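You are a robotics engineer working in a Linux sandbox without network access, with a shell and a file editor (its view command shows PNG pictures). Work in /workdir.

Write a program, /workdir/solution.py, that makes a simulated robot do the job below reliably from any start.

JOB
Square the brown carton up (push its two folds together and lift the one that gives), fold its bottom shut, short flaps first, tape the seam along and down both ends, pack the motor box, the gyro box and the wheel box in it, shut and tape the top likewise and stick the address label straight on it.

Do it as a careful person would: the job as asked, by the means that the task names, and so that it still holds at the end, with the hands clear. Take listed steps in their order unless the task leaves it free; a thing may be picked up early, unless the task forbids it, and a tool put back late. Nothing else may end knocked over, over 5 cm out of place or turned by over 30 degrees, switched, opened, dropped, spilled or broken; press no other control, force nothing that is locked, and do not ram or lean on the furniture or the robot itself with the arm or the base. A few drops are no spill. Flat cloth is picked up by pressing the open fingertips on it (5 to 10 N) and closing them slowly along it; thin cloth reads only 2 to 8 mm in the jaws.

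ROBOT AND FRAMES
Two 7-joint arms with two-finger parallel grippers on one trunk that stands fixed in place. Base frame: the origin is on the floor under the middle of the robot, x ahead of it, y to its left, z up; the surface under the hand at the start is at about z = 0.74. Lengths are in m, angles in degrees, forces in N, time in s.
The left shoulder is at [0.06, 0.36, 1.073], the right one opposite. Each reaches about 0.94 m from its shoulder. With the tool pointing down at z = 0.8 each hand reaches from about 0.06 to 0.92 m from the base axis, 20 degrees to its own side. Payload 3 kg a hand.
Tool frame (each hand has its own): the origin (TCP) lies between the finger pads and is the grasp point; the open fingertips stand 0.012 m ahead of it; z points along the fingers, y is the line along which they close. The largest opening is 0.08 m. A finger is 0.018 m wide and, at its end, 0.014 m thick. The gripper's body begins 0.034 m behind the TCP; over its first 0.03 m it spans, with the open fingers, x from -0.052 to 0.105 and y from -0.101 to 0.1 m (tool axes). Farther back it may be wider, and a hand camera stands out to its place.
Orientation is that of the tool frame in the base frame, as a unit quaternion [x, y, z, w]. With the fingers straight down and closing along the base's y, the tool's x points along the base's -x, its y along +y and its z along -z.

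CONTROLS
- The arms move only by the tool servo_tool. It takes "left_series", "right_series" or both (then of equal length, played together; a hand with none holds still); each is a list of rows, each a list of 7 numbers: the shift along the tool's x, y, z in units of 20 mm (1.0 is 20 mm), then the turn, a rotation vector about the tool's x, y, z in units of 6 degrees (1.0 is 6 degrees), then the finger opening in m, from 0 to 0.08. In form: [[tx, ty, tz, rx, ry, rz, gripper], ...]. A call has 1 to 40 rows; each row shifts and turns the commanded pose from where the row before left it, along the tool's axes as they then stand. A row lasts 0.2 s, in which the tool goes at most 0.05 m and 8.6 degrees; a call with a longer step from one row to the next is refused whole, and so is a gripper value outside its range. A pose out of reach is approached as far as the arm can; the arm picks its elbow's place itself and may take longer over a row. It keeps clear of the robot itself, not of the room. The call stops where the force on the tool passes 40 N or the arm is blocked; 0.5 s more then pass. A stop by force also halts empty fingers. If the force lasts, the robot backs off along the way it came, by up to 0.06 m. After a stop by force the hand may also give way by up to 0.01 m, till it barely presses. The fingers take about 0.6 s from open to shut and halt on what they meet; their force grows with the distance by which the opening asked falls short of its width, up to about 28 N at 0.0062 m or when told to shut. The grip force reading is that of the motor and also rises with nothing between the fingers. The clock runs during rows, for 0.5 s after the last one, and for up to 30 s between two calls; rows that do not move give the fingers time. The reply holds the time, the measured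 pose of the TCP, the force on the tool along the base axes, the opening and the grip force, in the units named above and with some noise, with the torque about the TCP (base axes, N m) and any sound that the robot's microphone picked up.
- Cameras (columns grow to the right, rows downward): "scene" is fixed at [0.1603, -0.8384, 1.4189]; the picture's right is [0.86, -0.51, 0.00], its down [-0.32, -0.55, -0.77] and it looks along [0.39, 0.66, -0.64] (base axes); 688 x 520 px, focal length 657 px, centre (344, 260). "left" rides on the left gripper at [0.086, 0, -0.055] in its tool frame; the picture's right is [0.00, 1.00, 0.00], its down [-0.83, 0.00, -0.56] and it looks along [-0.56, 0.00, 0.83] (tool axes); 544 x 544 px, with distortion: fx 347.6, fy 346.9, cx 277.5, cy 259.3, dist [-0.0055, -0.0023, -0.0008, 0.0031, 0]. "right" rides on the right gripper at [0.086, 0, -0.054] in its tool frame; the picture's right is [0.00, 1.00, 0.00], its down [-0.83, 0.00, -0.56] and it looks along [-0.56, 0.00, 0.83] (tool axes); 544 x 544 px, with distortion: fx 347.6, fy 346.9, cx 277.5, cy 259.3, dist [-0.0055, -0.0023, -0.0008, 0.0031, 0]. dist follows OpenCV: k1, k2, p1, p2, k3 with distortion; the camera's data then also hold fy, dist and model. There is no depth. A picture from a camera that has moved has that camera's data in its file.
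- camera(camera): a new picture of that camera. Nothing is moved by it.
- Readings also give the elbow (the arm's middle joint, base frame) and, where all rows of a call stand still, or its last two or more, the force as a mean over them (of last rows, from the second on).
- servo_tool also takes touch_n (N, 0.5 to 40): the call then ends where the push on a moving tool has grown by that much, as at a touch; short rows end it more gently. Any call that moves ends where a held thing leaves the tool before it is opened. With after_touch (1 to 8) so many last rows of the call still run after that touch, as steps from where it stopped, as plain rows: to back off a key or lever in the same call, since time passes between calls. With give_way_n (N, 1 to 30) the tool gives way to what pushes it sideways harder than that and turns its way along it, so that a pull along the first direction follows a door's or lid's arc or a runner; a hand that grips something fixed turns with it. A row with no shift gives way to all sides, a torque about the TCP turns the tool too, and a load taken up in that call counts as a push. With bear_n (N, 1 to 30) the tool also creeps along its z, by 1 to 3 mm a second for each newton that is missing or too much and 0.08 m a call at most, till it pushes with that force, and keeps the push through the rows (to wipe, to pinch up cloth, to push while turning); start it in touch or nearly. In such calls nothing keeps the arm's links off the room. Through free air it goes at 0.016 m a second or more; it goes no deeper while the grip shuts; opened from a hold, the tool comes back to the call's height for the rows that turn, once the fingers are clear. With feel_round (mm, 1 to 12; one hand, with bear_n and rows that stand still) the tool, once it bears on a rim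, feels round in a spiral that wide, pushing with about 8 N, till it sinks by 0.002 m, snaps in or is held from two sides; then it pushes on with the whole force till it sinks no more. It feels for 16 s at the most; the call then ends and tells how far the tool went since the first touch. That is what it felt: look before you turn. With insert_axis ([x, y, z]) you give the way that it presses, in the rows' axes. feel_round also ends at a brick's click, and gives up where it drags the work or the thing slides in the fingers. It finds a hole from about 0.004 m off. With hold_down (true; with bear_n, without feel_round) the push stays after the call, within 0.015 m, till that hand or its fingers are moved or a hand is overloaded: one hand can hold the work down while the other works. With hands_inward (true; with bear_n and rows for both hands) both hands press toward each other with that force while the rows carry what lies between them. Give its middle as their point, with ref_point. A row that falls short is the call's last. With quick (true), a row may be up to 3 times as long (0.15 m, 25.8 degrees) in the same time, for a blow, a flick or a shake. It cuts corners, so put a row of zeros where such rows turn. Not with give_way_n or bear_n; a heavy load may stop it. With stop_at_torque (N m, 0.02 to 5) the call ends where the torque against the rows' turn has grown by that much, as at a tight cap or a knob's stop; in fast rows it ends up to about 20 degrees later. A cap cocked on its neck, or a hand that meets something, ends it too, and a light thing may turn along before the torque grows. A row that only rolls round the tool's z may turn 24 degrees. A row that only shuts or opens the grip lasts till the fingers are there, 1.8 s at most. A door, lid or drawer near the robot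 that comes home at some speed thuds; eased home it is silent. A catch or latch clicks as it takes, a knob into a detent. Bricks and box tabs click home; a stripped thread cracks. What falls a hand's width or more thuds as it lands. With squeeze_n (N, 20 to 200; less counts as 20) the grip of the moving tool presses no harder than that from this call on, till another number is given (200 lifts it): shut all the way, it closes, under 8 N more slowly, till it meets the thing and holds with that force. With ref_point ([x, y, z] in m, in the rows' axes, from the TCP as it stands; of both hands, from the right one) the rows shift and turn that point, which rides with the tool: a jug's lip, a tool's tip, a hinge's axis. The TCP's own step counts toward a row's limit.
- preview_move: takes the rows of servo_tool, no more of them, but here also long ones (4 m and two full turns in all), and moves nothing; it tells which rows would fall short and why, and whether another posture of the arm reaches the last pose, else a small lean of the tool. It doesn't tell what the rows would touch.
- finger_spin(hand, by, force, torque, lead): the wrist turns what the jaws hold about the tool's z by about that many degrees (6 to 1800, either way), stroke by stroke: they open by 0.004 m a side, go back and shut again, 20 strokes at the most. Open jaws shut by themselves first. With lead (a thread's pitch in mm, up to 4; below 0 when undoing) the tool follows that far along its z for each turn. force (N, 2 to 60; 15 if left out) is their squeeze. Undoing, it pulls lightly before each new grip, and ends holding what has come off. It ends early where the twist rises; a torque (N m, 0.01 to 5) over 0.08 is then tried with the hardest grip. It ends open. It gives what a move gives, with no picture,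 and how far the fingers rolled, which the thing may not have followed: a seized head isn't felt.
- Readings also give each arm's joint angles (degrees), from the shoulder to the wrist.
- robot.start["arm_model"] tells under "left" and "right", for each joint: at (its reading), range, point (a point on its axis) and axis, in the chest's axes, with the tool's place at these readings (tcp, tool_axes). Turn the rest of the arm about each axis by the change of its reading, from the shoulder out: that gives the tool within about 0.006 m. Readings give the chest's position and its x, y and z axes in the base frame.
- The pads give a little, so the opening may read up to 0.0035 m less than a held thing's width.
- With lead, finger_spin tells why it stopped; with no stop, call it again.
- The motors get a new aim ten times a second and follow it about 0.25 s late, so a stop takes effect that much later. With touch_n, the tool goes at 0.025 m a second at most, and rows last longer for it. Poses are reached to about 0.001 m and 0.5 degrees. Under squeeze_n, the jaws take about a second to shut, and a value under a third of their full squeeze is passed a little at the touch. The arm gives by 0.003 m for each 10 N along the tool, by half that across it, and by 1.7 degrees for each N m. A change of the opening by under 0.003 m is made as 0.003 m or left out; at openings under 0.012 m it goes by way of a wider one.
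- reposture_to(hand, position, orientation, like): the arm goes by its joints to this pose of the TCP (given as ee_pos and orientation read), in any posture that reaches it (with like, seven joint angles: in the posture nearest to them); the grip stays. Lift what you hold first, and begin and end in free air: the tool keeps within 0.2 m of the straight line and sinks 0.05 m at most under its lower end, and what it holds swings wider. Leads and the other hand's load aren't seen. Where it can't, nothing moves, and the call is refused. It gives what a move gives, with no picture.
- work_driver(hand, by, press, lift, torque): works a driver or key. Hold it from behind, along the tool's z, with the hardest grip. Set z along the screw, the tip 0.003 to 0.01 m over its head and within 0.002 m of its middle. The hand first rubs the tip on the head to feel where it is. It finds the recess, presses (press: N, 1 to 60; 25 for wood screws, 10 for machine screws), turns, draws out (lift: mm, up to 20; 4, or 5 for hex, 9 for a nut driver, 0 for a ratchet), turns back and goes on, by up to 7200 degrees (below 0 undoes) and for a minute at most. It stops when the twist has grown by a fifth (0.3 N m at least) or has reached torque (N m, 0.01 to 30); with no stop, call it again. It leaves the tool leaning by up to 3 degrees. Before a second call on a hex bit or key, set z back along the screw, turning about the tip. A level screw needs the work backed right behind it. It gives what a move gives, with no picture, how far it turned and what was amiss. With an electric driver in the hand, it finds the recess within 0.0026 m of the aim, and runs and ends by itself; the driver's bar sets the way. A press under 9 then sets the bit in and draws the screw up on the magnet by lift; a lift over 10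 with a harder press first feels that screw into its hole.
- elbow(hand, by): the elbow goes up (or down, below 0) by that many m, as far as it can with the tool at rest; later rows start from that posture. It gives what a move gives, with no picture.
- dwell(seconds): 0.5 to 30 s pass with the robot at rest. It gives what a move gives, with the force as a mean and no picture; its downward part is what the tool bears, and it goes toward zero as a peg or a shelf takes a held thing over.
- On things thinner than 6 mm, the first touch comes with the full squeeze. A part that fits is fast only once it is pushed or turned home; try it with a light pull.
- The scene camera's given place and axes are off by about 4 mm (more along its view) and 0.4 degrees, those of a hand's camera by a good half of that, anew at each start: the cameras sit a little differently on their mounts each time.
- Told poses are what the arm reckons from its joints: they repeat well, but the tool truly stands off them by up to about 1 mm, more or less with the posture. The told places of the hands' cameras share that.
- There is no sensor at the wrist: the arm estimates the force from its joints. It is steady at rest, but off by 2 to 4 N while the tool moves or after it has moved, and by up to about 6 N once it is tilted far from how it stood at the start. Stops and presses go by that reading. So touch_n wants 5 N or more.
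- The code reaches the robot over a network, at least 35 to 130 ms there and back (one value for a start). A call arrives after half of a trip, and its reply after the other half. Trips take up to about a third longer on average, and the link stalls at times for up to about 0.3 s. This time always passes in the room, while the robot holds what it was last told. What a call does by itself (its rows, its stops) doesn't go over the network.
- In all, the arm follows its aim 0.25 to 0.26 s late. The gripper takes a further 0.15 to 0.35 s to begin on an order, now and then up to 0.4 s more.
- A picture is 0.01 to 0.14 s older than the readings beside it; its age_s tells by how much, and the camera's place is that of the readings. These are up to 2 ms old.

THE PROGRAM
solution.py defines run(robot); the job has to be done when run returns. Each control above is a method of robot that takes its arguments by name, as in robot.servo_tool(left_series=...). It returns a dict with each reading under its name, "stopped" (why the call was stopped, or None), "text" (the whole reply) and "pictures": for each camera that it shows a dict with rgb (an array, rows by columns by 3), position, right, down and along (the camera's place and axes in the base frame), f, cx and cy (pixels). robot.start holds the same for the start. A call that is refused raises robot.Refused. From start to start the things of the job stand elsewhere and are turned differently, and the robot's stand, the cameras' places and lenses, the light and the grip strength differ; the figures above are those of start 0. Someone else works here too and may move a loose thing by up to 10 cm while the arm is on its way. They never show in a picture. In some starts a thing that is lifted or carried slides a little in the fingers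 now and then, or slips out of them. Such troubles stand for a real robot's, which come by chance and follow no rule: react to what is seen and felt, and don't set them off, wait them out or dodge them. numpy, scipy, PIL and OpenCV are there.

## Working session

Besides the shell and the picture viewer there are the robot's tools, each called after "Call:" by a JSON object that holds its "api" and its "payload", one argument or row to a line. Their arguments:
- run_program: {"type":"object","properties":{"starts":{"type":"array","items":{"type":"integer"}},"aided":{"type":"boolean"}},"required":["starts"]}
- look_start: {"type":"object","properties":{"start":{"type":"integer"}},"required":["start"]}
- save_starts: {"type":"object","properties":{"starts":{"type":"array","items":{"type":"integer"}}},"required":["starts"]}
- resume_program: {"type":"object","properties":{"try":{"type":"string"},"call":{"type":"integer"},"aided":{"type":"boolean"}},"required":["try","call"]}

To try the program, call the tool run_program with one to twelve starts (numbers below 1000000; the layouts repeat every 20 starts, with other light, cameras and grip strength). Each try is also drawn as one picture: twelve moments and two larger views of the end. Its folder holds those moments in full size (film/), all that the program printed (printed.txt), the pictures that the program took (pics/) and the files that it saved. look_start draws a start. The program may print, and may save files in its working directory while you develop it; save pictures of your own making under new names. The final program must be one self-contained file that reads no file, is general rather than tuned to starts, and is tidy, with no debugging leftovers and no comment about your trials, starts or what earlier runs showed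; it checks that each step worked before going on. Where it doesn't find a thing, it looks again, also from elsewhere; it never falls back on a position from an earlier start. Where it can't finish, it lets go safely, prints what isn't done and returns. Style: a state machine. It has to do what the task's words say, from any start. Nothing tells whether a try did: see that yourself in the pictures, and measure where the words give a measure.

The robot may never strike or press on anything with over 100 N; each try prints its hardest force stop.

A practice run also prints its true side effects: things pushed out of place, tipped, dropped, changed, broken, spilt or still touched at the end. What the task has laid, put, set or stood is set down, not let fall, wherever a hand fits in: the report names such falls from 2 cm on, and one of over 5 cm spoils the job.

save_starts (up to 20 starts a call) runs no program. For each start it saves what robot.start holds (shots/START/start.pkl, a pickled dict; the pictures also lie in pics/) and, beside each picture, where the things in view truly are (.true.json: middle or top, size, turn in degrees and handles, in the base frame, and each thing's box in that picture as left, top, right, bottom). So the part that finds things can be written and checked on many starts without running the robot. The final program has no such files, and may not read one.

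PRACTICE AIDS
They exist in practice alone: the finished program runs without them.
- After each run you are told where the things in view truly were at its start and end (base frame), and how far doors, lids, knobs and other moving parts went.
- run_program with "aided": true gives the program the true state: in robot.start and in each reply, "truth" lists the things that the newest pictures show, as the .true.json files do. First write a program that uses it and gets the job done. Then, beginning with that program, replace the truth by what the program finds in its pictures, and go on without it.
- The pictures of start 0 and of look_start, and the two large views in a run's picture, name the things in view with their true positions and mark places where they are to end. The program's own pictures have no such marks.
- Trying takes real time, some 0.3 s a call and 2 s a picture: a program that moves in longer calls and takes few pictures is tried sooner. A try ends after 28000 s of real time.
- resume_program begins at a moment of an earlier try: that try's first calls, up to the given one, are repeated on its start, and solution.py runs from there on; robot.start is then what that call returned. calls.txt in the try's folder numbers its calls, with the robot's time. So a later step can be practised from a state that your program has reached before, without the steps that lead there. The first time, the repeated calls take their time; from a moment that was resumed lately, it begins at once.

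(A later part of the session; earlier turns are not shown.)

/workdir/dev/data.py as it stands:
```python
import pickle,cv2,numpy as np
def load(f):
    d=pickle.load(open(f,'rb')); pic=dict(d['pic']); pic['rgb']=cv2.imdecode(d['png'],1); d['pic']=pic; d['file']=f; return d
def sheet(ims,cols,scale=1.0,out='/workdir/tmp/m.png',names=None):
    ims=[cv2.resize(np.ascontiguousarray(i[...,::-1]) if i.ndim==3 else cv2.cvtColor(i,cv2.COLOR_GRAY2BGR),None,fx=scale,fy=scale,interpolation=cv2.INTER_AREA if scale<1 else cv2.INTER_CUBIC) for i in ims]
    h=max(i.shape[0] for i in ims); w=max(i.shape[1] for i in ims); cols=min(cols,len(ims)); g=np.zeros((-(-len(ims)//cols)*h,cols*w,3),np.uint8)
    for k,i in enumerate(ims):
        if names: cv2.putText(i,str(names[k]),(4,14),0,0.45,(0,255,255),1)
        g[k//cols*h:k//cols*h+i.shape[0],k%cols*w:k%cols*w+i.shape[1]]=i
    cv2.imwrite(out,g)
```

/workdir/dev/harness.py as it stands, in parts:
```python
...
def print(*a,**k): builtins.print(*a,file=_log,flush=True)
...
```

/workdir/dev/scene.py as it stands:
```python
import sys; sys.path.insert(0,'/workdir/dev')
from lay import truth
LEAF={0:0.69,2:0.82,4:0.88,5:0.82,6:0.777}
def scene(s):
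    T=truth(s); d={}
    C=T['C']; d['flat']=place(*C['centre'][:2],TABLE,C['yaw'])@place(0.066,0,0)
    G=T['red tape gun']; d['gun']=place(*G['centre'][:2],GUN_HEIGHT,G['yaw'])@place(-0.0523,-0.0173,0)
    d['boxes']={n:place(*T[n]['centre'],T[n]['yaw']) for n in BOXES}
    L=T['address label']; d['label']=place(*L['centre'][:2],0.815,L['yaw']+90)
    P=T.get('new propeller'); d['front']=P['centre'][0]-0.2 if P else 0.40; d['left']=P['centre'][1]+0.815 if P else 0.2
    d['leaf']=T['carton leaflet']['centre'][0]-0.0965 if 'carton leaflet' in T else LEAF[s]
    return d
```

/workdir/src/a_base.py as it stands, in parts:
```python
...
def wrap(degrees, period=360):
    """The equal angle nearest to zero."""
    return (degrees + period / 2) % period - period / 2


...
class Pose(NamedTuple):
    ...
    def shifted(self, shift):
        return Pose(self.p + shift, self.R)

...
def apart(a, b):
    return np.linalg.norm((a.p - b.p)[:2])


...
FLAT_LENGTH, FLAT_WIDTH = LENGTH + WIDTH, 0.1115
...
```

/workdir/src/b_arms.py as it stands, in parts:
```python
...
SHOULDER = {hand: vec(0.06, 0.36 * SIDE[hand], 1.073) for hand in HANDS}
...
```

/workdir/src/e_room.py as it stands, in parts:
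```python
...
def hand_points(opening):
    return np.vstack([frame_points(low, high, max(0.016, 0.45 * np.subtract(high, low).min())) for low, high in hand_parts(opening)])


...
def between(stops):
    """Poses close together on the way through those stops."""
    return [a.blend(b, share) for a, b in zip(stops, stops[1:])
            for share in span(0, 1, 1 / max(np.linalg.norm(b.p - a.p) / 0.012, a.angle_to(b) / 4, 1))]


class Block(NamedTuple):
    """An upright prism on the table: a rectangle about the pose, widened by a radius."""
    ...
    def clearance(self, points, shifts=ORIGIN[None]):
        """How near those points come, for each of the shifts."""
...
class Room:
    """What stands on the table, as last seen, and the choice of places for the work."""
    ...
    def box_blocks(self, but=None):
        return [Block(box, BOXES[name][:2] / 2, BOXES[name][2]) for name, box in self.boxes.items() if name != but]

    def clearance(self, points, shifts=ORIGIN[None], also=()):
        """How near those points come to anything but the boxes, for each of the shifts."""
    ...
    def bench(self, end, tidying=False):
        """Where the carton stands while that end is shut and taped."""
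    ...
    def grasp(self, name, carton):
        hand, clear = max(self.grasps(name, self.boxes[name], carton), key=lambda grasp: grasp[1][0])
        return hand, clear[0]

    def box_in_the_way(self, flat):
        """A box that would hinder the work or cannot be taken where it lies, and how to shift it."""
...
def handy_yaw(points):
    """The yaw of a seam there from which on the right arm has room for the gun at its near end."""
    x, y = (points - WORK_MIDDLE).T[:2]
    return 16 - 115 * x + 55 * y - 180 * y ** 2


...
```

```bash
cd /workdir; tail -c +16001 src/f_job.py
```

```text
h("bottom").way[0].shifted(ON_FLAPS * Z)
        if apart(carton, bench) < 0.012 and carton.angle_to(bench) < 5 or self.visit > 4:
            return self.fold_short_flaps
        arms.travel({LEFT: PARK[LEFT], RIGHT: carton @ flap_pinch(0.06)}, opening=0.04)
        with arms.undone_on_trouble():
            self.work(carton, [{RIGHT: flap_pinch()}], step=0.02)
            arms.grip(RIGHT, 0)
            self.carry([carton, *between([carton, bench])], {RIGHT: flap_pinch(0.012)})
            self.work(bench, [{RIGHT: flap_pinch()}], step=0.004)
        self.carton = bench
        arms.grip(RIGHT, 0.025)
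        self.work(bench, [{RIGHT: flap_pinch(0.07)}])
        return self.turn_to_bench

    # -- states: shutting an end

    def folded(self, *flaps):
        return all(self.flaps[flap] > 25 for flap in flaps)

    def fold_short_flaps(self):
        arms = self.arms
        carton = self.see_carton() if self.end == "top" or self.visit > 1 else self.carton
        way = [(0.03, 0.042), (0.03, -0.007)]
        if self.end == "bottom":
            way += [(0.026, -0.022), (0.02, -0.03), (0.014, -0.034)]
        arms.park()
        arms.reposture(RIGHT, within_reach(RIGHT, carton @ on_short_flaps(-0.018, 0.19)[RIGHT]), ELBOW_OUT)
        self.reach(carton, on_short_flaps(-0.018, 0.1), opening=SHORT_OPENING)
        with arms.undone_on_trouble():
            self.work(carton, [on_short_flaps(-0.016, 0.042)], step=0.02)
            self.work(carton, [on_short_flaps(*stop) for stop in way], step=0.005)
        arms.dwell(6)
        self.work(carton, [on_short_flaps(*stop) for stop in way[::-1]], step=0.008)
        self.work(carton, [on_short_flaps(0.03, 0.055), on_short_flaps(-0.01, 0.1)])
        arms.travel({LEFT: PARK[LEFT]})
        self.flaps.update(far=60, near=60)
        return self.fold_long_flaps

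    def fold_long_flaps(self):
        arms, carton = self.arms, self.see_carton()
        self.check(self.folded("far", "near"), "a short flap stayed up", self.fold_short_flaps)
        first = min(self.flaps["left"], self.flaps["right"], 0) - 14
        arms.park()
        if self.end == "bottom":
            self.reach(carton, on_long_flaps(first, 0.07), opening=0.06)
            self.work(carton, [on_long_flaps(first)], step=0.02)
            self.work(carton, [on_long_flaps(angle) for angle in span(first, 55, 5)])
        else:
            self.reach(carton, {LEFT: on_both_short_flaps(0.09), RIGHT: on_long_flaps(first, 0.08)[RIGHT].shifted(-0.01 * Y)}, opening=0.08)
            self.work(carton, [{LEFT: on_both_short_flaps(-0.004), RIGHT: on_long_flaps(first)[RIGHT]}], step=0.008)
            self.work(carton, [{RIGHT: on_long_flaps(angle)[RIGHT]} for angle in span(first, 55, 5)])
            way = [on_both_short_flaps(0.08).shifted(0.07 * Y), on_long_flaps(first - 6, 0.08)[LEFT].shifted(0.01 * Y), on_long_flaps(first - 6)[LEFT]]
            self.work(carton, [{LEFT: pose} for pose in way], step=0.015)
            self.work(carton, [{LEFT: on_long_flaps(angle)[LEFT]} for angle in span(first - 6, 55, 5)])
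        self.flaps.update(left=50, right=50)
        self.work(carton, [on_long_flaps(angle) for angle in span(55, 92, 5)])
        arms.dwell(4)
        self.work(carton, [on_long_flaps(angle) for angle in span(92, 30, 10)] + [on_long_flaps(25, 0.08)])
        return self.hold_shut

    # -- states: taping an end

    def hold_shut(self):
        """Holds the long flaps down with the left hand, and looks where that has left the carton."""
        arms, carton = self.arms, self.see_carton()
        self.check(self.folded(*FLAPS), "a long flap stayed up", self.fold_long_flaps)
        arms.park()
        self.reach(carton, {LEFT: across_seam(0.08), RIGHT: across_far_end(0.08)}, opening=0.06)
        self.work(carton, [{RIGHT: across_far_end(-0.004)}], step=0.007)
        self.work(carton, [{LEFT: across_seam(-0.012)}], step=0.007)
        view, = self.look({RIGHT: viewpoint(carton.p, carton.yaw - 80, 50, 0.33)})
        for part in hand_parts(arms.gap(LEFT)):
            view.hide(arms.pose(LEFT)(corners(*part)))
        self.carton, flaps = find_carton([view], carton, dict.fromkeys(FLAPS, 90))
        expect(min(flaps.values()) > 70, "the flaps are not held shut")
        self.done.add(f"fold the {self.end} shut")
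        return self.take_gun

    def take_gun(self):
        arms, room = self.arms, self.room
        room.gun = self.see(RIGHT, GUN, room.gun)
        arms.travel({RIGHT: (room.gun @ GUN_GRIP).shifted(0.07 * Z)}, opening=0.05)
        room.gun = find_again([self.picture(RIGHT)], GUN, room.gun)
        with arms.undone_on_trouble():
            arms.move({RIGHT: [room.gun @ GUN_GRIP]}, step=0.01)
            arms.grip(RIGHT, 0)
            expect(0.017 < arms.gap(RIGHT) < 0.027, "the tape gun was missed")
            arms.shift([RIGHT], 0.05 * Z, step=0.01)
        return self.tape

    def tape(self):
        arms, carton = self.arms, self.carton
        self.fallback = self.put_gun_back
        start = (LENGTH + BOARD + 0.03, LID + 0.06, 10)
        arms.travel({RIGHT: (carton @ gun_at(0.08, LID + 0.07, 0) @ GUN_GRIP).shifted(-0.18 * carton.R[:, 1])}, height=1.1)
        arms.move({RIGHT: [carton @ gun_at(*start) @ GUN_GRIP]}, step=0.03)
        grip = find_gun_grip(self.picture(RIGHT))
        expect(grip.angle_to(GUN_GRIP) < 12, "the tape gun has tipped in the fingers")
        roller = Roller(arms, carton, grip, start)
        try:
            self.roll_tape_on(roller)
        finally:
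            roller.leave()
        return self.put_gun_back

    def roll_tape_on(self, roller):
        """Up the far end, along the seam and down the near end, while the left hand holds the carton."""
        carton, end, top = self.carton, LENGTH + BOARD, LID
        roller.begin(end + 0.005, top - TAIL, FAR_LEAN)
        roller.go((end + 0.005, top - 0.003, FAR_LEAN), (end + 0.005, top + 0.013, FAR_LEAN))
        roller.climb(end - 0.009)
        roller.go((end - 0.013, top + 0.0065, FAR_LEAN))
        roller.bear(Z, 0.0042)
        roller.go((end - 0.075, top + 0.0065, FAR_LEAN))
        self.work(carton, [{LEFT: across_seam(0.05)}], step=0.015)
        way = [across_seam(0.05).shifted(0.1 * Y), beside_seam(0.04).shifted(0.04 * Y), beside_seam(0.01)]
        self.work(carton, [{LEFT: pose} for pose in way], opening=0.08)
        self.work(carton, [{LEFT: beside_seam(-0.009)}], step=0.005)
        roller.go((-0.03, top + 0.007, -10), (-end + 0.025, top + 0.0055, -38), (-end + 0.012, top + 0.0055, -46))
        roller.bear(Z, 0.0046)
        roller.go((-end + 0.002, top + 0.0055, -50), (-end - 0.007, top + 0.009, -55), (-end - 0.013, top + 0.002, -55),
                  (-end - 0.011, top - 0.006, -55), (-end - 0.006, top - 0.012, -55))
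        roller.bear(-X, 0.0048)
        roller.go((-end - 0.006, top - TAIL + 0.004, -55))
        roller.cut()

    def put_gun_back(self):
        arms, gun = self.arms, self.room.gun
        if arms.holds(RIGHT):
            arms.travel({RIGHT: (gun @ GUN_GRIP).shifted(0.1 * Z)}, height=1.1)
            hand = gun @ (find_gun_grip(self.picture(RIGHT)) if self.visit < 3 else GUN_GRIP)
            arms.move({RIGHT: [hand.shifted(0.04 * Z)]}, step=0.02)
            arms.move({RIGHT: [hand]}, step=0.007)
            arms.grip(RIGHT, 0.05)
            arms.shift([RIGHT], 0.08 * Z)
        arms.park()
        self.flaps = dict.fromkeys(FLAPS, 90)
        return self.check_tape

    def check_tape(self):
        carton = self.see_carton()
        taped = any(is_taped(self.look(facing_ends(carton, attempt)), carton) for attempt in range(3))
        self.check(taped and min(self.flaps.values()) > 70, "the tape does not hold the seam from end to end", self.hold_shut)
        self.done.add(f"tape the {self.end}")
        return self.turn_over if self.end == "bottom" else self.take_label

    # -- states: packing

    def turn_over(self):
        arms = self.arms
        carton = self.see_carton() if self.visit > 1 else self.carton
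        upright, goal = carton @ twist(Y, 180), self.room.bench("top").way[0].shifted(ON_BOTTOM * Z)
        lifted, high = carton.shifted(0.1 * Z), place(0.53, -0.17, 0.985, 10)
        arms.park()
        arms.reposture(LEFT, upright.shifted(0.17 * Z) @ side_clamp(-25, 0.05)[LEFT], WRIST_ACROSS)
        self.reach(upright.shifted(0.07 * Z), side_clamp(-30, 0.04), opening=0.06, height=0)
        with arms.undone_on_trouble():
            self.work(upright, [side_clamp(-45, 0.02)], step=0.02)
            self.work(upright, [side_clamp(-45, -0.006)], step=0.004)
            self.carry([pose @ twist(Y, 180) for pose in (lifted, high)], side_clamp(-45, -0.006), step=0.015)
            self.check_clamp()
            self.work(high @ twist(Y, 180), [side_clamp(lean, -0.006) for lean in span(-45, -1, 5)])
            self.carry([high @ twist(Y, angle) for angle in span(-180, 0, 6)], side_clamp(-1, -0.006))
            self.work(high, [side_clamp(lean, -0.006) for lean in span(0, 30, 5)])
            self.check_clamp()
            self.carry([goal.shifted(rise * Z) for rise in (0.13, 0.02)], side_clamp(30, -0.006), step=0.015)
            self.work(goal, [side_clamp(30, -0.006)], step=0.004)
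        self.carton, self.flaps, self.end, self.fallback = goal, dict.fromkeys(FLAPS, 0), "top", self.splay
        self.work(goal, [side_clamp(30, 0.02)], step=0.006)
        self.work(goal.shifted(0.16 * Z), [side_clamp(30, 0.06)])
        arms.park()
        return self.splay

    def splay(self):
        """Bends the long top flaps outward, so that a hand fits between them."""
        arms, carton = self.arms, self.see_carton()
        arms.park()
        self.reach(carton, in_long_flaps(16, 0.05), opening=0.06)
        with arms.undone_on_trouble():
            self.work(carton, [in_long_flaps(16)], step=0.01)
            self.work(carton, [in_long_flaps(angle) for angle in span(16, -85, 6)])
        arms.dwell(5)
        self.flaps.update(left=-47, right=-47)
        self.work(carton, [in_long_flaps(angle) for angle in span(-85, -15, 10)] + [in_long_flaps(-15, 0.07)])
        return self.pack

    def pack(self):
        arms, room, carton = self.arms, self.room, self.see_carton()
        self.check(max(self.flaps["left"], self.flaps["right"]) < -25, "a long flap did not stay open", self.splay)
        name = next(iter(room.boxes))
        size, shape, (end, height) = BOXES[name], box_shape(name), PACKING[name]
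        arms.park()
        room.boxes[name] = self.see(LEFT, shape, room.boxes[name])
        arms.travel({LEFT: room.grasp(name, carton)[0].shifted(0.06 * Z)}, opening=size[1] + GRASP_SLACK)
        room.boxes[name] = find_again([self.picture(LEFT)], shape, room.boxes[name])
        hand, _ = room.grasp(name, carton)
        body = (hand.inverse() @ room.boxes[name])(corners(-size / 2, size / 2))
        with arms.undone_on_trouble():
            arms.move({LEFT: [hand.shifted(0.03 * Z), hand]}, step=0.012)
            arms.grip(LEFT, 0)
            expect(abs(arms.gap(LEFT) - size[1] + 0.002) < 0.005, f"the {name} was missed")
            arms.travel({LEFT: carton @ in_carton(end, 0.17)}, height=1.0)
            slipped = find_slip(self.picture(LEFT), name, body, [X, Z])(body)
            slid, sunk = (slipped - body)[:, 0].mean(), slipped[:, 2].max() - body[:, 2].max()
            expect(abs(slid) < 0.016 and sunk < 0.02, f"the {name} has slid in the fingers")
            spot = carton @ place(end * np.clip(slid, -0.008, 0.008), 0, 0)
            self.work(spot, [{LEFT: in_carton(end, 0.06)}], step=0.02)
            self.work(spot, [{LEFT: in_carton(end, height + max(sunk - 0.005, 0))}], step=0.005)
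        arms.grip(LEFT, size[1] + 0.006)
        self.work(spot, [{LEFT: in_carton(end, 0.16)}], step=0.02)
        box = (carton @ in_carton(end, height + 0.004))(body)
        expect(self.picture(LEFT).shows(name, box), f"the {name} is not in the carton")
        del room.boxes[name]
        self.done.add(f"pack the {name}")
        return self.pack if room.boxes else self.fold_short_flaps

    # -- states: the label

    def take_label(self):
        arms, room = self.arms, self.room
        arms.park()
        room.feeder = self.see(LEFT, FEEDER, room.feeder)
        arms.travel({LEFT: room.feeder @ LABEL_ON_FEEDER @ on_label(-0.075, 0.05, 38)}, opening=0.06)
        find_again([self.picture(LEFT)], FEEDER, room.feeder)
        label = room.feeder @ LABEL_ON_FEEDER
        with arms.undone_on_trouble():
            self.work(label, [{LEFT: on_label(-0.065, 0.018, 38)}], step=0.015)
            self.work(label, [{LEFT: on_label(-0.031, 0.018, 38)}], step=0.006)
        arms.grip(LEFT, 0)
        self.work(label, [{LEFT: on_label(-0.028, 0.045, 38)}, {LEFT: on_label(-0.02, 0.09, 38)}], step=0.006)
        expect(not self.picture(LEFT).shows("white", label(LABEL / 2 + 0.015 * X)), "the label stayed on the feeder")
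        return self.stick_label

    def stick_label(self):
        """Lays the label's free end on the lid."""
        spot = self.carton @ LABEL_ON_CARTON
        self.reach(spot, {LEFT: on_label(-0.011, 0.09, 42)}, height=1.0)
        way = ((-0.011, 0.063, 42), (-0.021, 0.05, 45), (-0.028, 0.035, 49), (-0.0314, 0.021, 52))
        self.work(spot, [{LEFT: on_label(*stop)} for stop in way], step=0.004)
        return self.release_label

    def release_label(self):
        """Holds the label's free end down with the right hand while the left lets go."""
        arms, spot = self.arms, self.carton @ LABEL_ON_CARTON
        arms.travel({RIGHT: spot @ label_press(0.06, 0.05, 35)}, opening=0.02, height=1.0)
        self.work(spot, [{RIGHT: label_press(0.03, 0.012, 35)}], step=0.01)
        self.work(spot, [{RIGHT: label_press(0.03, -0.004, 35)}], step=0.004)
        arms.grip(LEFT, 0.008)
        self.fallback = self.press_label
        self.work(spot, [{LEFT: on_label(-0.045, 0.024, 52)}, {LEFT: on_label(-0.07, 0.03, 52)}], step=0.004)
        self.work(spot, [{LEFT: on_label(-0.085, 0.05, 52).shifted(0.05 * Y)}, {LEFT: on_label(-0.085, 0.1, 52).shifted(0.17 * Y)}], step=0.02)
        self.work(spot, [{RIGHT: label_press(0.03, 0.03, 35)}], step=0.01)
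        return self.press_label

    def press_label(self):
        spot = self.carton @ LABEL_ON_CARTON
        self.arms.park([LEFT])
        self.reach(spot, {RIGHT: label_press(0.033, 0.03)}, opening=0.02, height=0)
        for x in (0.033, 0.011, -0.011, -0.033):
            self.work(spot, [{RIGHT: label_press(x, z)} for z in (0.012, -0.004, -0.004, 0.012)], step=0.006)
        self.arms.park()
        return self.check_label

    def check_label(self):
        spot = self.see_carton() @ LABEL_ON_CARTON
        self.arms.park([LEFT])
        self.fallback = self.take_label
        label = self.seek(lambda attempt: {RIGHT: above(spot.p, attempt)},
                          lambda views: fit_shape(views, STUCK_LABEL, [spot.p], spot.yaw + span(-90, 90, 6)))
        self.check(abs(wrap(label.yaw - spot.yaw, 180)) < 8, "the label is crooked", None)
        self.done.add("stick the label on")
        return None


def run(robot):
    Job(robot).run()
```

```bash
cd /workdir; cat dev/build.sh; cat dev/harness.py; cat dev/env.py; cat dev/sub.py; cat tmp/k30.py; ls runs | tail -20
```

```text
#!/bin/bash
cd /workdir; echo "$@" > dev/stop
cat src/a_base.py src/b_arms.py src/c_moves.py src/d_eyes.py src/e_room.py src/f_job.py dev/harness.py dev/ctruth.py dev/truth.py dev/extra.py > solution.py; python3 -m py_compile solution.py

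# ================= dev harness
import pickle, glob, builtins, sys, os, traceback, time as _time
np.set_printoptions(suppress=True,linewidth=200,precision=4)
_log=open('log.txt','w')
def print(*a,**k): builtins.print(*a,file=_log,flush=True)
class Spy:
    def __init__(s,r): s.r=r; s.start=r.start; s.n=0; s.state=''; s.T={}
    def __getattr__(s,k):
        f=getattr(s.r,k)
        if not callable(f) or k in('preview_move','Refused'): return f
        def g(*a,**kw):
            s.n+=1; r=f(*a,**kw); s.reply=r
            if k=='camera':
                T={t['name'].replace('brown carton','C').strip():t for t in r.get('truth',[]) if 'centre' in t}
                pic=r['pictures'][kw['camera']]
                if getattr(s,'keep',True):
                    os.makedirs('data',exist_ok=True)
                    c=kw['camera']; A=s.job.arms; s.T.update(T); s.last=T
                    pickle.dump(dict(T=T,state=s.state,cam=c,hand=tuple(A.pose(c)) if c in HANDS else None,gap=A.gap(c) if c in HANDS else 0,err=s.job.mount_errors.get(c),white=s.job.whites.get(c),carton=tuple(s.job.carton or ()),pic={k:v for k,v in pic.items() if k!='rgb'},png=cv2.imencode('.png',pic['rgb'])[1]),open('data/%03d_%s_%s.pkl'%(s.n,s.state,kw['camera']),'wb'))
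            else:
                extra=[l for l in r['text'].split('\n') if ('out of reach' in l or 'itself' in l)]
                if r['stopped'] and 'changed by' not in r['stopped']: print('   STOP',s.n,r['stopped'][:300])
                snd=[r[k] for k in r if 'heard' in k and r[k] and (VERB or str(r[k]).replace('rip','').strip(', '))]
                if snd and getattr(s,'sounds',True): print('   SOUND',s.n,snd)
                if extra: print('   NOTE',s.n,str(extra)[:300])
            return r
        return g
def tline(T):
    s=''
    for n,t in sorted(T.items()):
        if n.startswith('C ') and 'now' in t and abs(t['now'])>1.6 and n not in('C back wall',) and not(n=='C right wall' and 'C left wall' in T): s+=' %s=%g'%(''.join(w[0] for w in n.split()[1:]),t['now'])
    if 'C' in T: s+=' | C %s yaw %s tilt %s'%(T['C']['centre'],T['C']['yaw'],T['C']['tilt'])
    return s
def peek(job,*cams,tag=''):
    L=job.arms.reading; f=lambda v,n:' '.join('%.*f'%(n,x) for x in v); T={}
    job.robot.keep=False
    for c in (cams or ('left','right')):
        if c: T.update({t['name'].replace('brown carton','C').strip():t for t in job.robot.camera(camera=c).get('truth',[]) if 'centre' in t})
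    job.robot.keep=True
    print('  %d t=%.0f %s'%(job.robot.n,L['time_s'],tag),*['%s[%s] F[%s] g%.1f j4=%.0f|'%(h[0],f(L[h+'_ee_pos'],3),f(L[h+'_ft_force'],0),1000*L[h+'_finger_gap'],L[h+'_joint angles'][3]) for h in HANDS],*[L[k] for k in L if 'heard' in k],tline(T))
    return T
def joints(job):
    L=job.arms.reading
    for h in HANDS: print('     ',h[0],np.round(L[h+'_joint angles']).astype(int),'elbow',np.round(L[h+'_elbow'],2))
def plain(o):
    if isinstance(o,Pose): return ('__pose__',o.p,o.R)
    if isinstance(o,Counter): return o
    if isinstance(o,dict): return {k:plain(v) for k,v in o.items()}
    if type(o) in(list,tuple): return type(o)(plain(v) for v in o)
    if type(o).__name__ in('Room',): return ('__obj__',type(o).__name__,plain(o.__dict__))
    return o
def unplain(o):
    if type(o) is tuple and len(o)==3 and isinstance(o[0],str):
        if o[0]=='__pose__': return Pose(o[1],o[2])
        if o[0]=='__obj__': x=object.__new__(globals()[o[1]]); x.__dict__.update(unplain(o[2])); return x
    if isinstance(o,Counter): return o
    if isinstance(o,dict): return {k:unplain(v) for k,v in o.items()}
    if type(o) in(list,tuple): return type(o)(unplain(v) for v in o)
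    return o
def mark(job,name):
    L=job.arms.reading
    job.arms.dwell(0.5); L=job.arms.reading
    pickle.dump(dict(t=L['time_s'],p=np.r_[L['left_ee_pos'],L['right_ee_pos']],state=name,n=job.robot.n,
        job=plain({k:v for k,v in job.__dict__.items() if k not in('robot','arms') and not callable(v) or isinstance(v,Pose)}),arms=plain(dict(aim=job.arms.aim,opening=job.arms.opening))),open('ck_%03d_%s.pkl'%(job.robot.n,name),'wb'))
    print('==',name,'call',job.robot.n,'t=%.0f'%L['time_s']); job.robot.state=name
def resume(job):
    st=job.robot.start
    if st['time_s']==0: return None
    key=np.r_[st['left_ee_pos'],st['right_ee_pos']]
    for f in sorted(glob.glob('/workdir/runs/*/ck_*_*.pkl'),reverse=True):
        c=pickle.load(open(f,'rb'))
        if 'job' in c and abs(c['t']-st['time_s'])<0.35 and np.abs(c['p']-key).max()<0.0015:
            job.__dict__.update(unplain(c['job'])); job.arms.__dict__.update(unplain(c['arms'])); job.robot.n=c['n']; print('resumed',f); job.robot.state=c['state']
            return getattr(job,c['state'])
    raise RuntimeError('no checkpoint')
import sys,glob,os; sys.path.insert(0,'/workdir/dev')
exec(''.join(open('/workdir/src/'+f).read() for f in ('a_base.py','b_arms.py','c_moves.py','d_eyes.py','e_room.py')))
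from data import load,sheet
from lay import truth
exec(open('/workdir/dev/scene.py').read())
np.set_printoptions(suppress=True,precision=3,linewidth=200)
def files(s,pat='survey'): return sorted(glob.glob('/workdir/runs/04[678]_start%d/data/*%s*.pkl'%(20+s,pat)))
def view(d):
    if isinstance(d,str): d=load(d)
    p=d['pic']; H=Pose(*d['hand']) if 'hand' in d else Pose(vec(*p['position']),np.column_stack([p[a] for a in('right','down','along')]))@CAMERA.inverse()
    v=View(p,H,d.get('gap',0.08),d.get('white')); v.rgb=p['rgb']; v.T=d['T']; v.cam=d['cam']; return v
def views(s,pat='survey'):
    E={h:find_mount_error([view(f) for f in files(s)+files(s,'near') if f.endswith(h+'.pkl')]) for h in HANDS}
    return [v.correct(E[v.cam]) for v in [view(f) for f in files(s,pat) if 'scene' not in f]]
exec(open('/workdir/dev/ctruth.py').read())
def overlay(v,parts):
    im=v.rgb.astype(np.uint8).copy()
    for p in parts: cv2.polylines(im,[cv2.convexHull(v.pixels(p).astype(np.int32))],True,(0,255,0),1)
    return im
def rviews(run,n):
    """views of the pictures with call numbers n"""
    out=[]
    for k in n:
        f,=glob.glob('/workdir/runs/%s/data/%03d_*.pkl'%(run,k)); d=load(f); v=view(d)
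        if d.get('err') is not None: v.correct(d['err'])
        v.carton=Pose(*d['carton']) if d.get('carton') else None; out.append(v)
    return out
import pickle
def unplain(o):
    if type(o) is tuple and len(o)==3 and isinstance(o[0],str):
        if o[0]=='__pose__': return Pose(o[1],o[2])
        if o[0]=='__obj__': x=object.__new__(globals()[o[1]]); x.__dict__.update(unplain(o[2])); return x
    if isinstance(o,dict): return {k:unplain(v) for k,v in o.items()}
    if type(o) in(list,tuple): return type(o)(unplain(v) for v in o)
    return o
def ck(run,n): return unplain(pickle.load(open(glob.glob('/workdir/runs/%s/ck_%03d_*.pkl'%(run,n))[0],'rb'))['job'])
def sub(f,a,b):
    f='/workdir/src/'+f; s=open(f).read(); assert s.count(a)==1,(f,s.count(a),a); open(f,'w').write(s.replace(a,b))
def cut(f,a,b,new):
    f='/workdir/src/'+f; s=open(f).read(); assert s.count(a)==1,(f,s.count(a),a); i=s.index(a); j=s.index(b,i+1) if b else len(s); open(f,'w').write(s[:i]+new+s[j:])
exec(open('/workdir/dev/env.py').read())
import re
for d in sorted(glob.glob('/workdir/runs/07[4-8]*')):
    L=open(d+'/log.txt').read()
    for f in sorted(glob.glob(d+'/ck_*_tape.pkl')):
        if f.endswith('check_tape.pkl'): continue
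        n=int(f.split('ck_')[1][:3]); J=ck(d.split('/')[-1],n); C=J['carton']
        skew=np.clip(handy_yaw(C.p)-C.yaw,0,12)
        G=C@gun_at(-0.0985-0.013,LID+0.002,-55,skew); e=G(vec(-0.1,0,0))
        seg=L.split('== tape call %d'%n)[-1].split('==')[0]
        m=re.search(r'roller skew.*',seg)
        print(d[-11:],n,J['end'][:3],'C %.3f %.3f %.0f'%(*C.p[:2],C.yaw),'end',np.round(e,3),'d %.3f'%np.linalg.norm((e-SHOULDER[RIGHT])[:2]),m and m[0][7:], 'FAIL' if 'tape:' in seg else '')
075_start44
076_start42
076_start43
077_start43
078_start45
078_start46
078_start47
078_start48
078_start49
078_start50
078_start51
078_start52
079_start51
080_start51
081_start45
082_start45
083_start50
084_start50
085_start45
086_start50
```

```bash
cd /workdir; cat dev/brief.py; cat dev/show.py; cat dev/from.sh; ls dev tmp | head -120
```

```text
import sys,glob,re
for d in sorted(glob.glob('/workdir/runs/%s*'%sys.argv[1])):
    print('####',d.split('/')[-1]); state=''
    try: L=open(d+'/log.txt').read().split('\n')
    except OSError: continue
    for l in L:
        if l.startswith('=='): state=l[3:]; continue
        m=re.search(r'err +(\S+) +(\S+) +(\S+)',l)
        if m:
            if max(abs(float(m[1])),abs(float(m[2])))<6 and abs(float(m[3]))<3: continue
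        elif re.match(r' +\d+ (tape gun|carton|tube|label|\w+ box).* at ',l) or 'taped True' in l or re.match(r' +[lr] \[',l) or not l: continue
        if re.search(r"SOUND.*\['(rip, )*snap(, rip)*'\]",l): continue
        m=re.search(r'roller skew (\S+) shift (\S+) slid (\S+)',l)
        if m and abs(float(m[2])-4)<7 and abs(float(m[3]))<6: continue
        m=re.search(r'in hand \w+ box \[ *(\S+) +\S+ +(\S+) *\] (\S+)',l)
        if m and abs(float(m[1]))<4.5 and float(m[3])<5: continue
        m=re.search(r'in hand red .*\] (\S+)',l)
        if m and float(m[1])<2.6: continue
        if state: print(' ['+state+']'); state=''
        print(l[:int(sys.argv[2]) if len(sys.argv)>2 else 170])
import sys,glob; sys.path.insert(0,'/workdir/dev')
from data import load,sheet
run,cols,scale=sys.argv[1],int(sys.argv[2]),float(sys.argv[3]); fs=[]
for a in sys.argv[4:]:
    r=run
    if ':' in a: r,a=a.split(':')
    fs+=sorted(glob.glob('/workdir/runs/%s*/data/%s*.pkl'%(r,('%03d_'%int(a)) if a.isdigit() else '*'+a)))
sheet([load(f)['pic']['rgb'] for f in fs],cols,scale,names=[f.split('/')[-3][-2:]+' '+f.split('/')[-1][:-4] for f in fs])
#!/bin/bash
# usage: from.sh run state [exclude]
for D in /workdir/runs/$1*; do echo "#### $(basename $D)"; sed -n "/== $2/,\$p" $D/log.txt | grep -Ev '^ +(File|\^|~|try|return|raise|self\.|state|arms\.)|^$|^FAIL' | grep -Ev "${3:-^zzz}" | sed 's/(the readings are.*//; s/approached as far as the arm can//;s/(1 is at the shoulder)//' | cut -c1-170; done
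dev:
base1.py
bias
brief.py
build.sh
ctruth.py
data.py
dry.py
e1.py
e10.py
e11.py
e12.py
e13.py
e14.py
e15.py
e16.py
e2.py
e3.py
e4.py
e5.py
e6.py
e7.py
e8.py
e9.py
env.py
extra.py
extra_roller.py
from.sh
harness.py
kin.py
last.sh
lay.py
lib0.py
logs.sh
maps.py
mont.py
scene.py
show.py
stop
sub.py
tails.sh
truth.py
vis.py
x1.py
x2.py
x3.py
x4.py
x5.py

tmp:
c1.py
crop.py
ed.py
f1.py
f2.py
f3.py
f4.py
f5.py
f6.py
f_job_keep.py
g.py
g0.png
g1.png
g1.py
g2.png
g2.py
g3.png
g3.py
g4.py
h.py
k1.py
k10.py
k11.py
k12.py
k13.py
k2.py
k20.py
k21.py
k22.py
k3.pkl
k3.py
k30.py
k31.py
k32.py
k33.py
k4.py
k5.py
k6.py
k7.py
k8.py
k9.py
m.png
m1.py
m2.png
m2.py
m3.py
map.py
p1.py
p2.py
rooms.pkl
rooms.py
t1.py
t2.py
tp.py
v1.py
v2.py
v3.py
wb.py
```

```bash
cd /workdir; cat dev/truth.py; cat tmp/rooms.py; OMP_NUM_THREADS=1 python3 tmp/k30.py
```

```text
SPY=[None]; QUAL=[0]
_fit=fit
def fit(*a):
    r=_fit(*a); QUAL[0]=r[1]; return r
def _wrap(name,report):
    f=globals()[name]
    def g(*a,**k):
        try: r=f(*a,**k)
        except Trouble as e: print('   %d %s: %s q%.2f'%(SPY[0].n,name,e,QUAL[0])); raise
        T={}
        for v in a[0]: T.update(getattr(v,'T',{}))
        print('   %d %s'%(SPY[0].n,report(r,T,*a)))
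        return r
    globals()[name]=g
def _shape(P,T,views,shape,*a):
    n=shape.name; e=''
    try:
        if n=='carton': t=T['C']; Q=place(*t['centre'][:2],TABLE,t['yaw'])@place(0.069,0,0)
        elif n=='tape gun': t=T['red tape gun']; Q=place(*t['centre'][:2],GUN_HEIGHT,t['yaw'])@place(-0.0523,-0.0173,0)
        elif n=='label feeder': t=T['address label']; Q=place(*t['centre'][:2],0.815,t['yaw']+90)@place(0.038,0,0)
        elif n=='label': t=T['address label']; Q=place(*t['centre'][:2],0.833,t['yaw']+90)
        else: t=T[n]; Q=place(*t['centre'],t['yaw'])
        e='err '+perr(P,Q,shape.period)
    except KeyError: pass
    q=agreement(views,[(c,w,[P(p) for p in ps]) for c,w,ps in shape.layers])
    return '%s at %.3f %.3f %.0f %s q%.2f'%(n,*P.p[:2],P.yaw,e,q[0]/max(q[1],1))
def _tube(r,T,*a):
    e=''
    try: Q,sh=true_tube(T); e='err %s (%.1f)'%(perr(r[0],Q),sh)
    except Exception: pass
    return 'tube at %.3f %.3f %.0f shear %.1f %s q%.2f'%(*r[0].p[:2],r[0].yaw,r[1],e,QUAL[0])
def _carton(r,T,*a):
    e=''; fs=lambda d:' '.join('%.0f'%x for x in d.values())
    try: Q,fl=true_carton(T,r[0]); e='(%s) err %s sh %s'%(fs(fl),perr(r[0],Q),T.get('C left wall',{}).get('now'))
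    except Exception: pass
    return 'carton at %.3f %.3f %.0f flaps %s %s q%.2f'%(*r[0].p[:2],r[0].yaw,fs(r[1]),e,QUAL[0])
_wrap('fit_shape',_shape); _wrap('find_tube',_tube); _wrap('find_carton',_carton); _wrap('is_taped',lambda r,*a:'taped %s'%r)
_picture=Job.picture
def picture(self,hand):
    v=_picture(self,hand); v.T=self.robot.last; g=v.T.get('red tape gun')
    if g and hand==RIGHT and self.arms.holds(RIGHT):
        a,b=1e3*v.hand.inverse()(g['centre'])-vec(-35,17,0),1e3*v.hand.inverse()(g["handles"][0])-vec(59,0,0)
        if max(np.abs(a).max(),np.abs(b).max())>2.5: print('   gun in hand',np.round(a),np.round(b))
    return v
Job.picture=picture
_go=Roller.go
def go(self,*st):
    _go(self,*st); A=self.arms
    if VERB: print('   roller',A.robot.n,np.round(vec(*self.station)*[1e3,1e3,1]),'give',np.round(1e3*self.give(),1),'off %.1f %.1f'%(1e3*self.shift,1e3*self.slid),np.round(vec(*A.reading['right_ft_force'])@self.carton.R),A.gap(RIGHT))
Roller.go=go
_leave=Roller.leave
def leave(self): print('   roller skew %.0f shift %.1f slid %.1f gap %.1f'%(self.skew,1e3*self.shift,1e3*self.slid,1e3*self.arms.gap(RIGHT))); _leave(self)
Roller.leave=leave
_cc=Job.check_clamp
def cc(self):
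    if self.arms.squeeze()<0.005: print('   squeeze %.1f'%(1e3*self.arms.squeeze()))
    _cc(self)
Job.check_clamp=cc
VERB=False
def run(robot):
    job=Job(Spy(robot)); job.robot=job.arms.robot; SPY[0]=job.robot; job.robot.job=job; state=resume(job); first=state is not None; state=state or job.survey
    stop=open('/workdir/dev/stop').read().split()
    try:
        while state:
            if not first: mark(job,state.__name__)
            if state.__name__ in stop and not first: break
            first=False; n=sum(job.troubles.values())
            state=job.step(state)
            if sum(job.troubles.values())>n:
                peek(job,'scene','left','right'); joints(job)
                if 'trouble' in stop: break
        else: job.let_go()
    except Exception as e: print('FAIL',traceback.format_exc()[-700:])
    print('end',job.robot.n,job.arms.reading['time_s'],'not done:',[s for s in STEPS if s not in job.done])
_fih=find_slip
def find_slip(view,name,body,w):
    r=_fih(view,name,body,w); e=''
    if name in view.T: e='true %s tilt %s'%(np.round(1e3*(view.hand.inverse()(view.T[name]['centre'])-body.mean(0)),1),view.T[name].get('tilt'))
    if name!='red' or r.angle_to(twist(Z,0))>1.2: print('   in hand',name,np.round(1e3*(r(body)-body).mean(0),1),round(r.angle_to(twist(Z,0)),1),'q%.2f'%QUAL[0],e)
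    return r
exec(open('/workdir/dev/env.py').read())
R={}
for s in range(20):
    V=[v for v in views(s)]
    front,left=find_table(V); flat=find_flat(V)
    R[s]=dict(flat=tuple(flat),front=front,left=left,leaf=tuple(find_leaflet(V,front)),gun=tuple(find(V,GUN,WORK_X,(-0.7,-0.2))),feeder=tuple(find(V,FEEDER,WORK_X,(-0.25,0.35))),boxes={n:tuple(find(V,box_shape(n),WORK_X,(-0.3,0.35))) for n in BOXES})
    T=truth(s); print(s,len(V),'%.3f %.3f %.3f'%(front,left,R[s]['leaf'][0][0]),*[perr(Pose(*R[s]['boxes'][n]),place(*T[n]['centre'],T[n]['yaw']),180)+' |' for n in BOXES])
pickle.dump(R,open('/workdir/tmp/rooms.pkl','wb'))
074_start40 145 bot C 0.488 -0.231 10 end [ 0.162 -0.311  1.097] d 0.114 None 
074_start42 125 bot C 0.509 -0.101 15 end [ 0.191 -0.208  1.097] d 0.201 None 
074_start42 291 top C 0.481 -0.135 8 end [ 0.157 -0.226  1.031] d 0.165 None FAIL
074_start43 167 bot C 0.521 -0.203 11 end [ 0.194 -0.277  1.097] d 0.158 None FAIL
074_start44 137 bot C 0.554 -0.168 -3 end [ 0.218 -0.198  1.097] d 0.226 None FAIL
076_start42 161 bot C 0.514 -0.100 17 end [ 0.197 -0.208  1.097] d 0.205 skew 3 shift 6.6 slid 0.0 gap 22.1 
076_start42 365 top C 0.503 -0.208 9 end [ 0.176 -0.287  1.031] d 0.138 skew 6 shift 6.1 slid 1.4 gap 22.1 
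076_start43 163 bot C 0.516 -0.204 11 end [ 0.19  -0.28   1.097] d 0.152 skew 4 shift 3.8 slid 1.4 gap 21.8 
077_start43 367 top C 0.497 -0.266 15 end [ 0.175 -0.352  1.031] d 0.115 skew 0 shift 5.7 slid 0.0 gap 22.2 
078_start45 202 bot C 0.516 -0.139 14 end [ 0.195 -0.235  1.097] d 0.184 None FAIL
078_start45 280 bot C 0.518 -0.141 12 end [ 0.196 -0.233  1.097] d 0.186 None FAIL
078_start45 352 bot C 0.519 -0.143 12 end [ 0.196 -0.233  1.097] d 0.186 None FAIL
078_start45 414 bot C 0.522 -0.143 10 end [ 0.197 -0.23   1.097] d 0.189 None FAIL
078_start46 162 bot C 0.524 -0.170 10 end [ 0.198 -0.249  1.097] d 0.177 skew 6 shift 4.3 slid 0.0 gap 22.3 
078_start46 365 top C 0.519 -0.167 15 end [ 0.197 -0.259  1.031] d 0.171 skew 1 shift 12.2 slid 1.9 gap 23.0 FAIL
078_start47 172 bot C 0.527 -0.151 13 end [ 0.204 -0.238  1.097] d 0.189 skew 3 shift 2.8 slid 1.9 gap 22.1 
078_start47 399 top C 0.533 -0.142 17 end [ 0.214 -0.241  1.031] d 0.195 skew 0 shift 1.8 slid 3.0 gap 22.1 
078_start48 163 bot C 0.525 -0.187 12 end [ 0.2   -0.265  1.097] d 0.169 skew 2 shift 9.1 slid 0.0 gap 22.4 
078_start48 368 top C 0.508 -0.191 16 end [ 0.188 -0.283  1.031] d 0.149 skew 0 shift 5.0 slid 0.0 gap 22.0 
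078_start49 164 bot C 0.524 -0.051 17 end [ 0.207 -0.159  1.097] d 0.249 skew 3 shift 13.4 slid 2.2 gap 23.7 FAIL
078_start51 175 bot C 0.499 -0.184 15 end [ 0.179 -0.28   1.097] d 0.143 skew 3 shift -10.9 slid 0.0 gap 23.2 FAIL
078_start51 250 bot C 0.502 -0.184 14 end [ 0.18  -0.278  1.097] d 0.146 skew 3 shift 19.0 slid 0.0 gap 23.8 FAIL
078_start51 459 top C 0.504 -0.189 16 end [ 0.184 -0.284  1.031] d 0.145 skew 1 shift 14.4 slid 0.0 gap 23.1 FAIL
078_start52 152 bot C 0.529 -0.169 12 end [ 0.204 -0.25   1.097] d 0.182 None FAIL
078_start52 217 bot C 0.532 -0.170 11 end [ 0.206 -0.248  1.097] d 0.184 None FAIL
078_start52 289 bot C 0.533 -0.170 10 end [ 0.207 -0.246  1.097] d 0.186 None FAIL
078_start52 351 bot C 0.535 -0.170 9 end [ 0.208 -0.243  1.097] d 0.189 None FAIL
```

```bash
cd /workdir; cat > tmp/plan.py <<'EOF'
exec(open('/workdir/dev/env.py').read())
import time
R=pickle.load(open('/workdir/tmp/rooms.pkl','rb'))
def room(s):
    r=R[s]; return Room(r['front'],r['left'],Pose(*r['leaf']),Pose(*r['gun']),Pose(*r['feeder']),{n:Pose(*b) for n,b in r['boxes'].items()}),Pose(*r['flat'])
def handclear(rm,name,way,touch,opening,flat):
    blocks=rm.box_blocks(name)+[Block(flat,(FLAT_LENGTH,FLAT_WIDTH),0.011)]
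    w=[way[0],*between(way)]
    return rm.clearance(np.vstack([(p@touch)(hand_points(opening)) for p in w]),also=blocks)[0]
if __name__=='__main__':
  for s in map(int,sys.argv[1:]):
    rm,flat=room(s); t=time.time(); out=''
    for i in range(6):
        sh=rm.box_in_the_way(flat)
        if not sh: break
        name,way,touch,opening=sh
        out+=' [%s d%.0f t%.0f h%.0f]'%(name[:2],1e3*apart(*way),wrap(way[1].yaw-way[0].yaw),1e3*handclear(rm,name,way,touch,opening,flat))
        rm.boxes[name]=way[1].shifted(rm.boxes[name].p[2]*Z)
    o=''
    for end in('bottom','top'):
        b=rm.bench(end); C=b.way[0]; e=C(-0.34*X)
        o+=' %s %.2f %.2f %2.0f(%2.0f) d%.0f c%.0f'%(end[0],*C.p[:2],C.yaw,handy_yaw(C.p),1e3*np.linalg.norm((e-SHOULDER[RIGHT])[:2]),1e3*rm.clearance(b.points,also=rm.box_blocks())[0])
    g=[]
    for name in list(rm.boxes): g.append('%.0f'%(1e3*rm.grasp(name,C)[1])); del rm.boxes[name]
    print('%2d'%s,o,'| grasp',*g,out,'%.0fs'%(time.time()-t),flush=True)
EOF
export OMP_NUM_THREADS=1; (python3 tmp/plan.py 0 1 2 3 4 5 6 7 8 9 > tmp/o1.txt &  python3 tmp/plan.py 10 11 12 13 14 15 16 17 18 19 > tmp/o2.txt; wait); cat tmp/o1.txt tmp/o2.txt
```

```text
 0  b 0.49 -0.24 15(15) d107 c20 t 0.49 -0.26 27(13) d138 c17 | grasp 19 19 20  [wh d73 t15 h2] 8s
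 1  b 0.51 -0.26  9(11) d123 c20 t 0.49 -0.27 24(12) d129 c16 | grasp 19 20 20  [wh d10 t45 h20] 6s
 2  b 0.52 -0.10 18(19) d207 c20 t 0.49 -0.21  9(17) d135 c10 | grasp 19 20 20  2s
 3  b 0.50 -0.21 15(16) d128 c20 t 0.50 -0.27 15(11) d112 c10 | grasp 19 20 20  [wh d0 t30 h15] 7s
 4  b 0.55 -0.17 12(13) d198 c20 t 0.55 -0.17 12(13) d198 c20 | grasp 20 20 20  [wh d166 t0 h20] 8s
 5  b 0.50 -0.14 18(20) d164 c20 t 0.50 -0.15 21(19) d151 c20 | grasp 20 19 19  [wh d0 t-45 h10] 6s
 6  b 0.52 -0.17 15(16) d166 c20 t 0.52 -0.17 15(16) d166 c20 | grasp 19 13 19  [mo d100 t0 h20] [wh d0 t-30 h20] 10s
 7  b 0.52 -0.15 18(17) d172 c20 t 0.52 -0.16 18(17) d166 c20 | grasp 20 20 5  2s
 8  b 0.53 -0.18 15(14) d169 c20 t 0.50 -0.21 18(16) d125 c20 | grasp 16 20 20  [mo d82 t-60 h20] 7s
 9  b 0.52 -0.05 21(20) d236 c20 t 0.49 -0.06 24(23) d201 c20 | grasp 19 19 19  [wh d61 t-30 h20] 6s
10  b 0.52 -0.17 18(16) d161 c20 t 0.48 -0.17 21(21) d123 c20 | grasp 19 19 20  [mo d36 t0 h20] [mo d165 t-15 h10] [wh d30 t15 h12] 17s
11  b 0.49 -0.18 18(19) d130 c20 t 0.51 -0.20 15(15) d141 c20 | grasp 15 20 20  [mo d61 t0 h9] [mo d32 t-30 h16] 11s
12  b 0.52 -0.17 15(16) d166 c20 t 0.51 -0.18 18(17) d147 c20 | grasp 20 20 12  [wh d22 t0 h15] 7s
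13  b 0.52 -0.17 15(16) d166 c20 t 0.48 -0.17 21(21) d123 c20 | grasp 20 19 20  [mo d54 t30 h20] [wh d22 t0 h20] 11s
14  b 0.53 -0.14 18(16) d186 c20 t 0.49 -0.11 24(22) d164 c20 | grasp 19 19 19  [wh d40 t0 h20] 7s
15  b 0.52 -0.17 18(16) d161 c20 t 0.47 -0.17 21(22) d115 c20 | grasp 19 20 20  [wh d20 t45 h14] 7s
16  b 0.52 -0.14 18(17) d179 c20 t 0.51 -0.15 18(18) d164 c20 | grasp 14 20 16  [wh d161 t15 h9] 7s
17  b 0.52 -0.15 18(17) d172 c20 t 0.53 -0.16 15(15) d181 c20 | grasp 20 20 16  [mo d160 t0 h20] [gy d41 t45 h20] 11s
18  b 0.52 -0.17 15(16) d166 c20 t 0.51 -0.22 15(14) d132 c20 | grasp 14 7 20  2s
19  b 0.47 -0.14 24(23) d129 c18 t 0.46 -0.16 24(23) d109 c12 | grasp 19 19 19  [mo d85 t-15 h20] [wh d0 t15 h20] 10s
```

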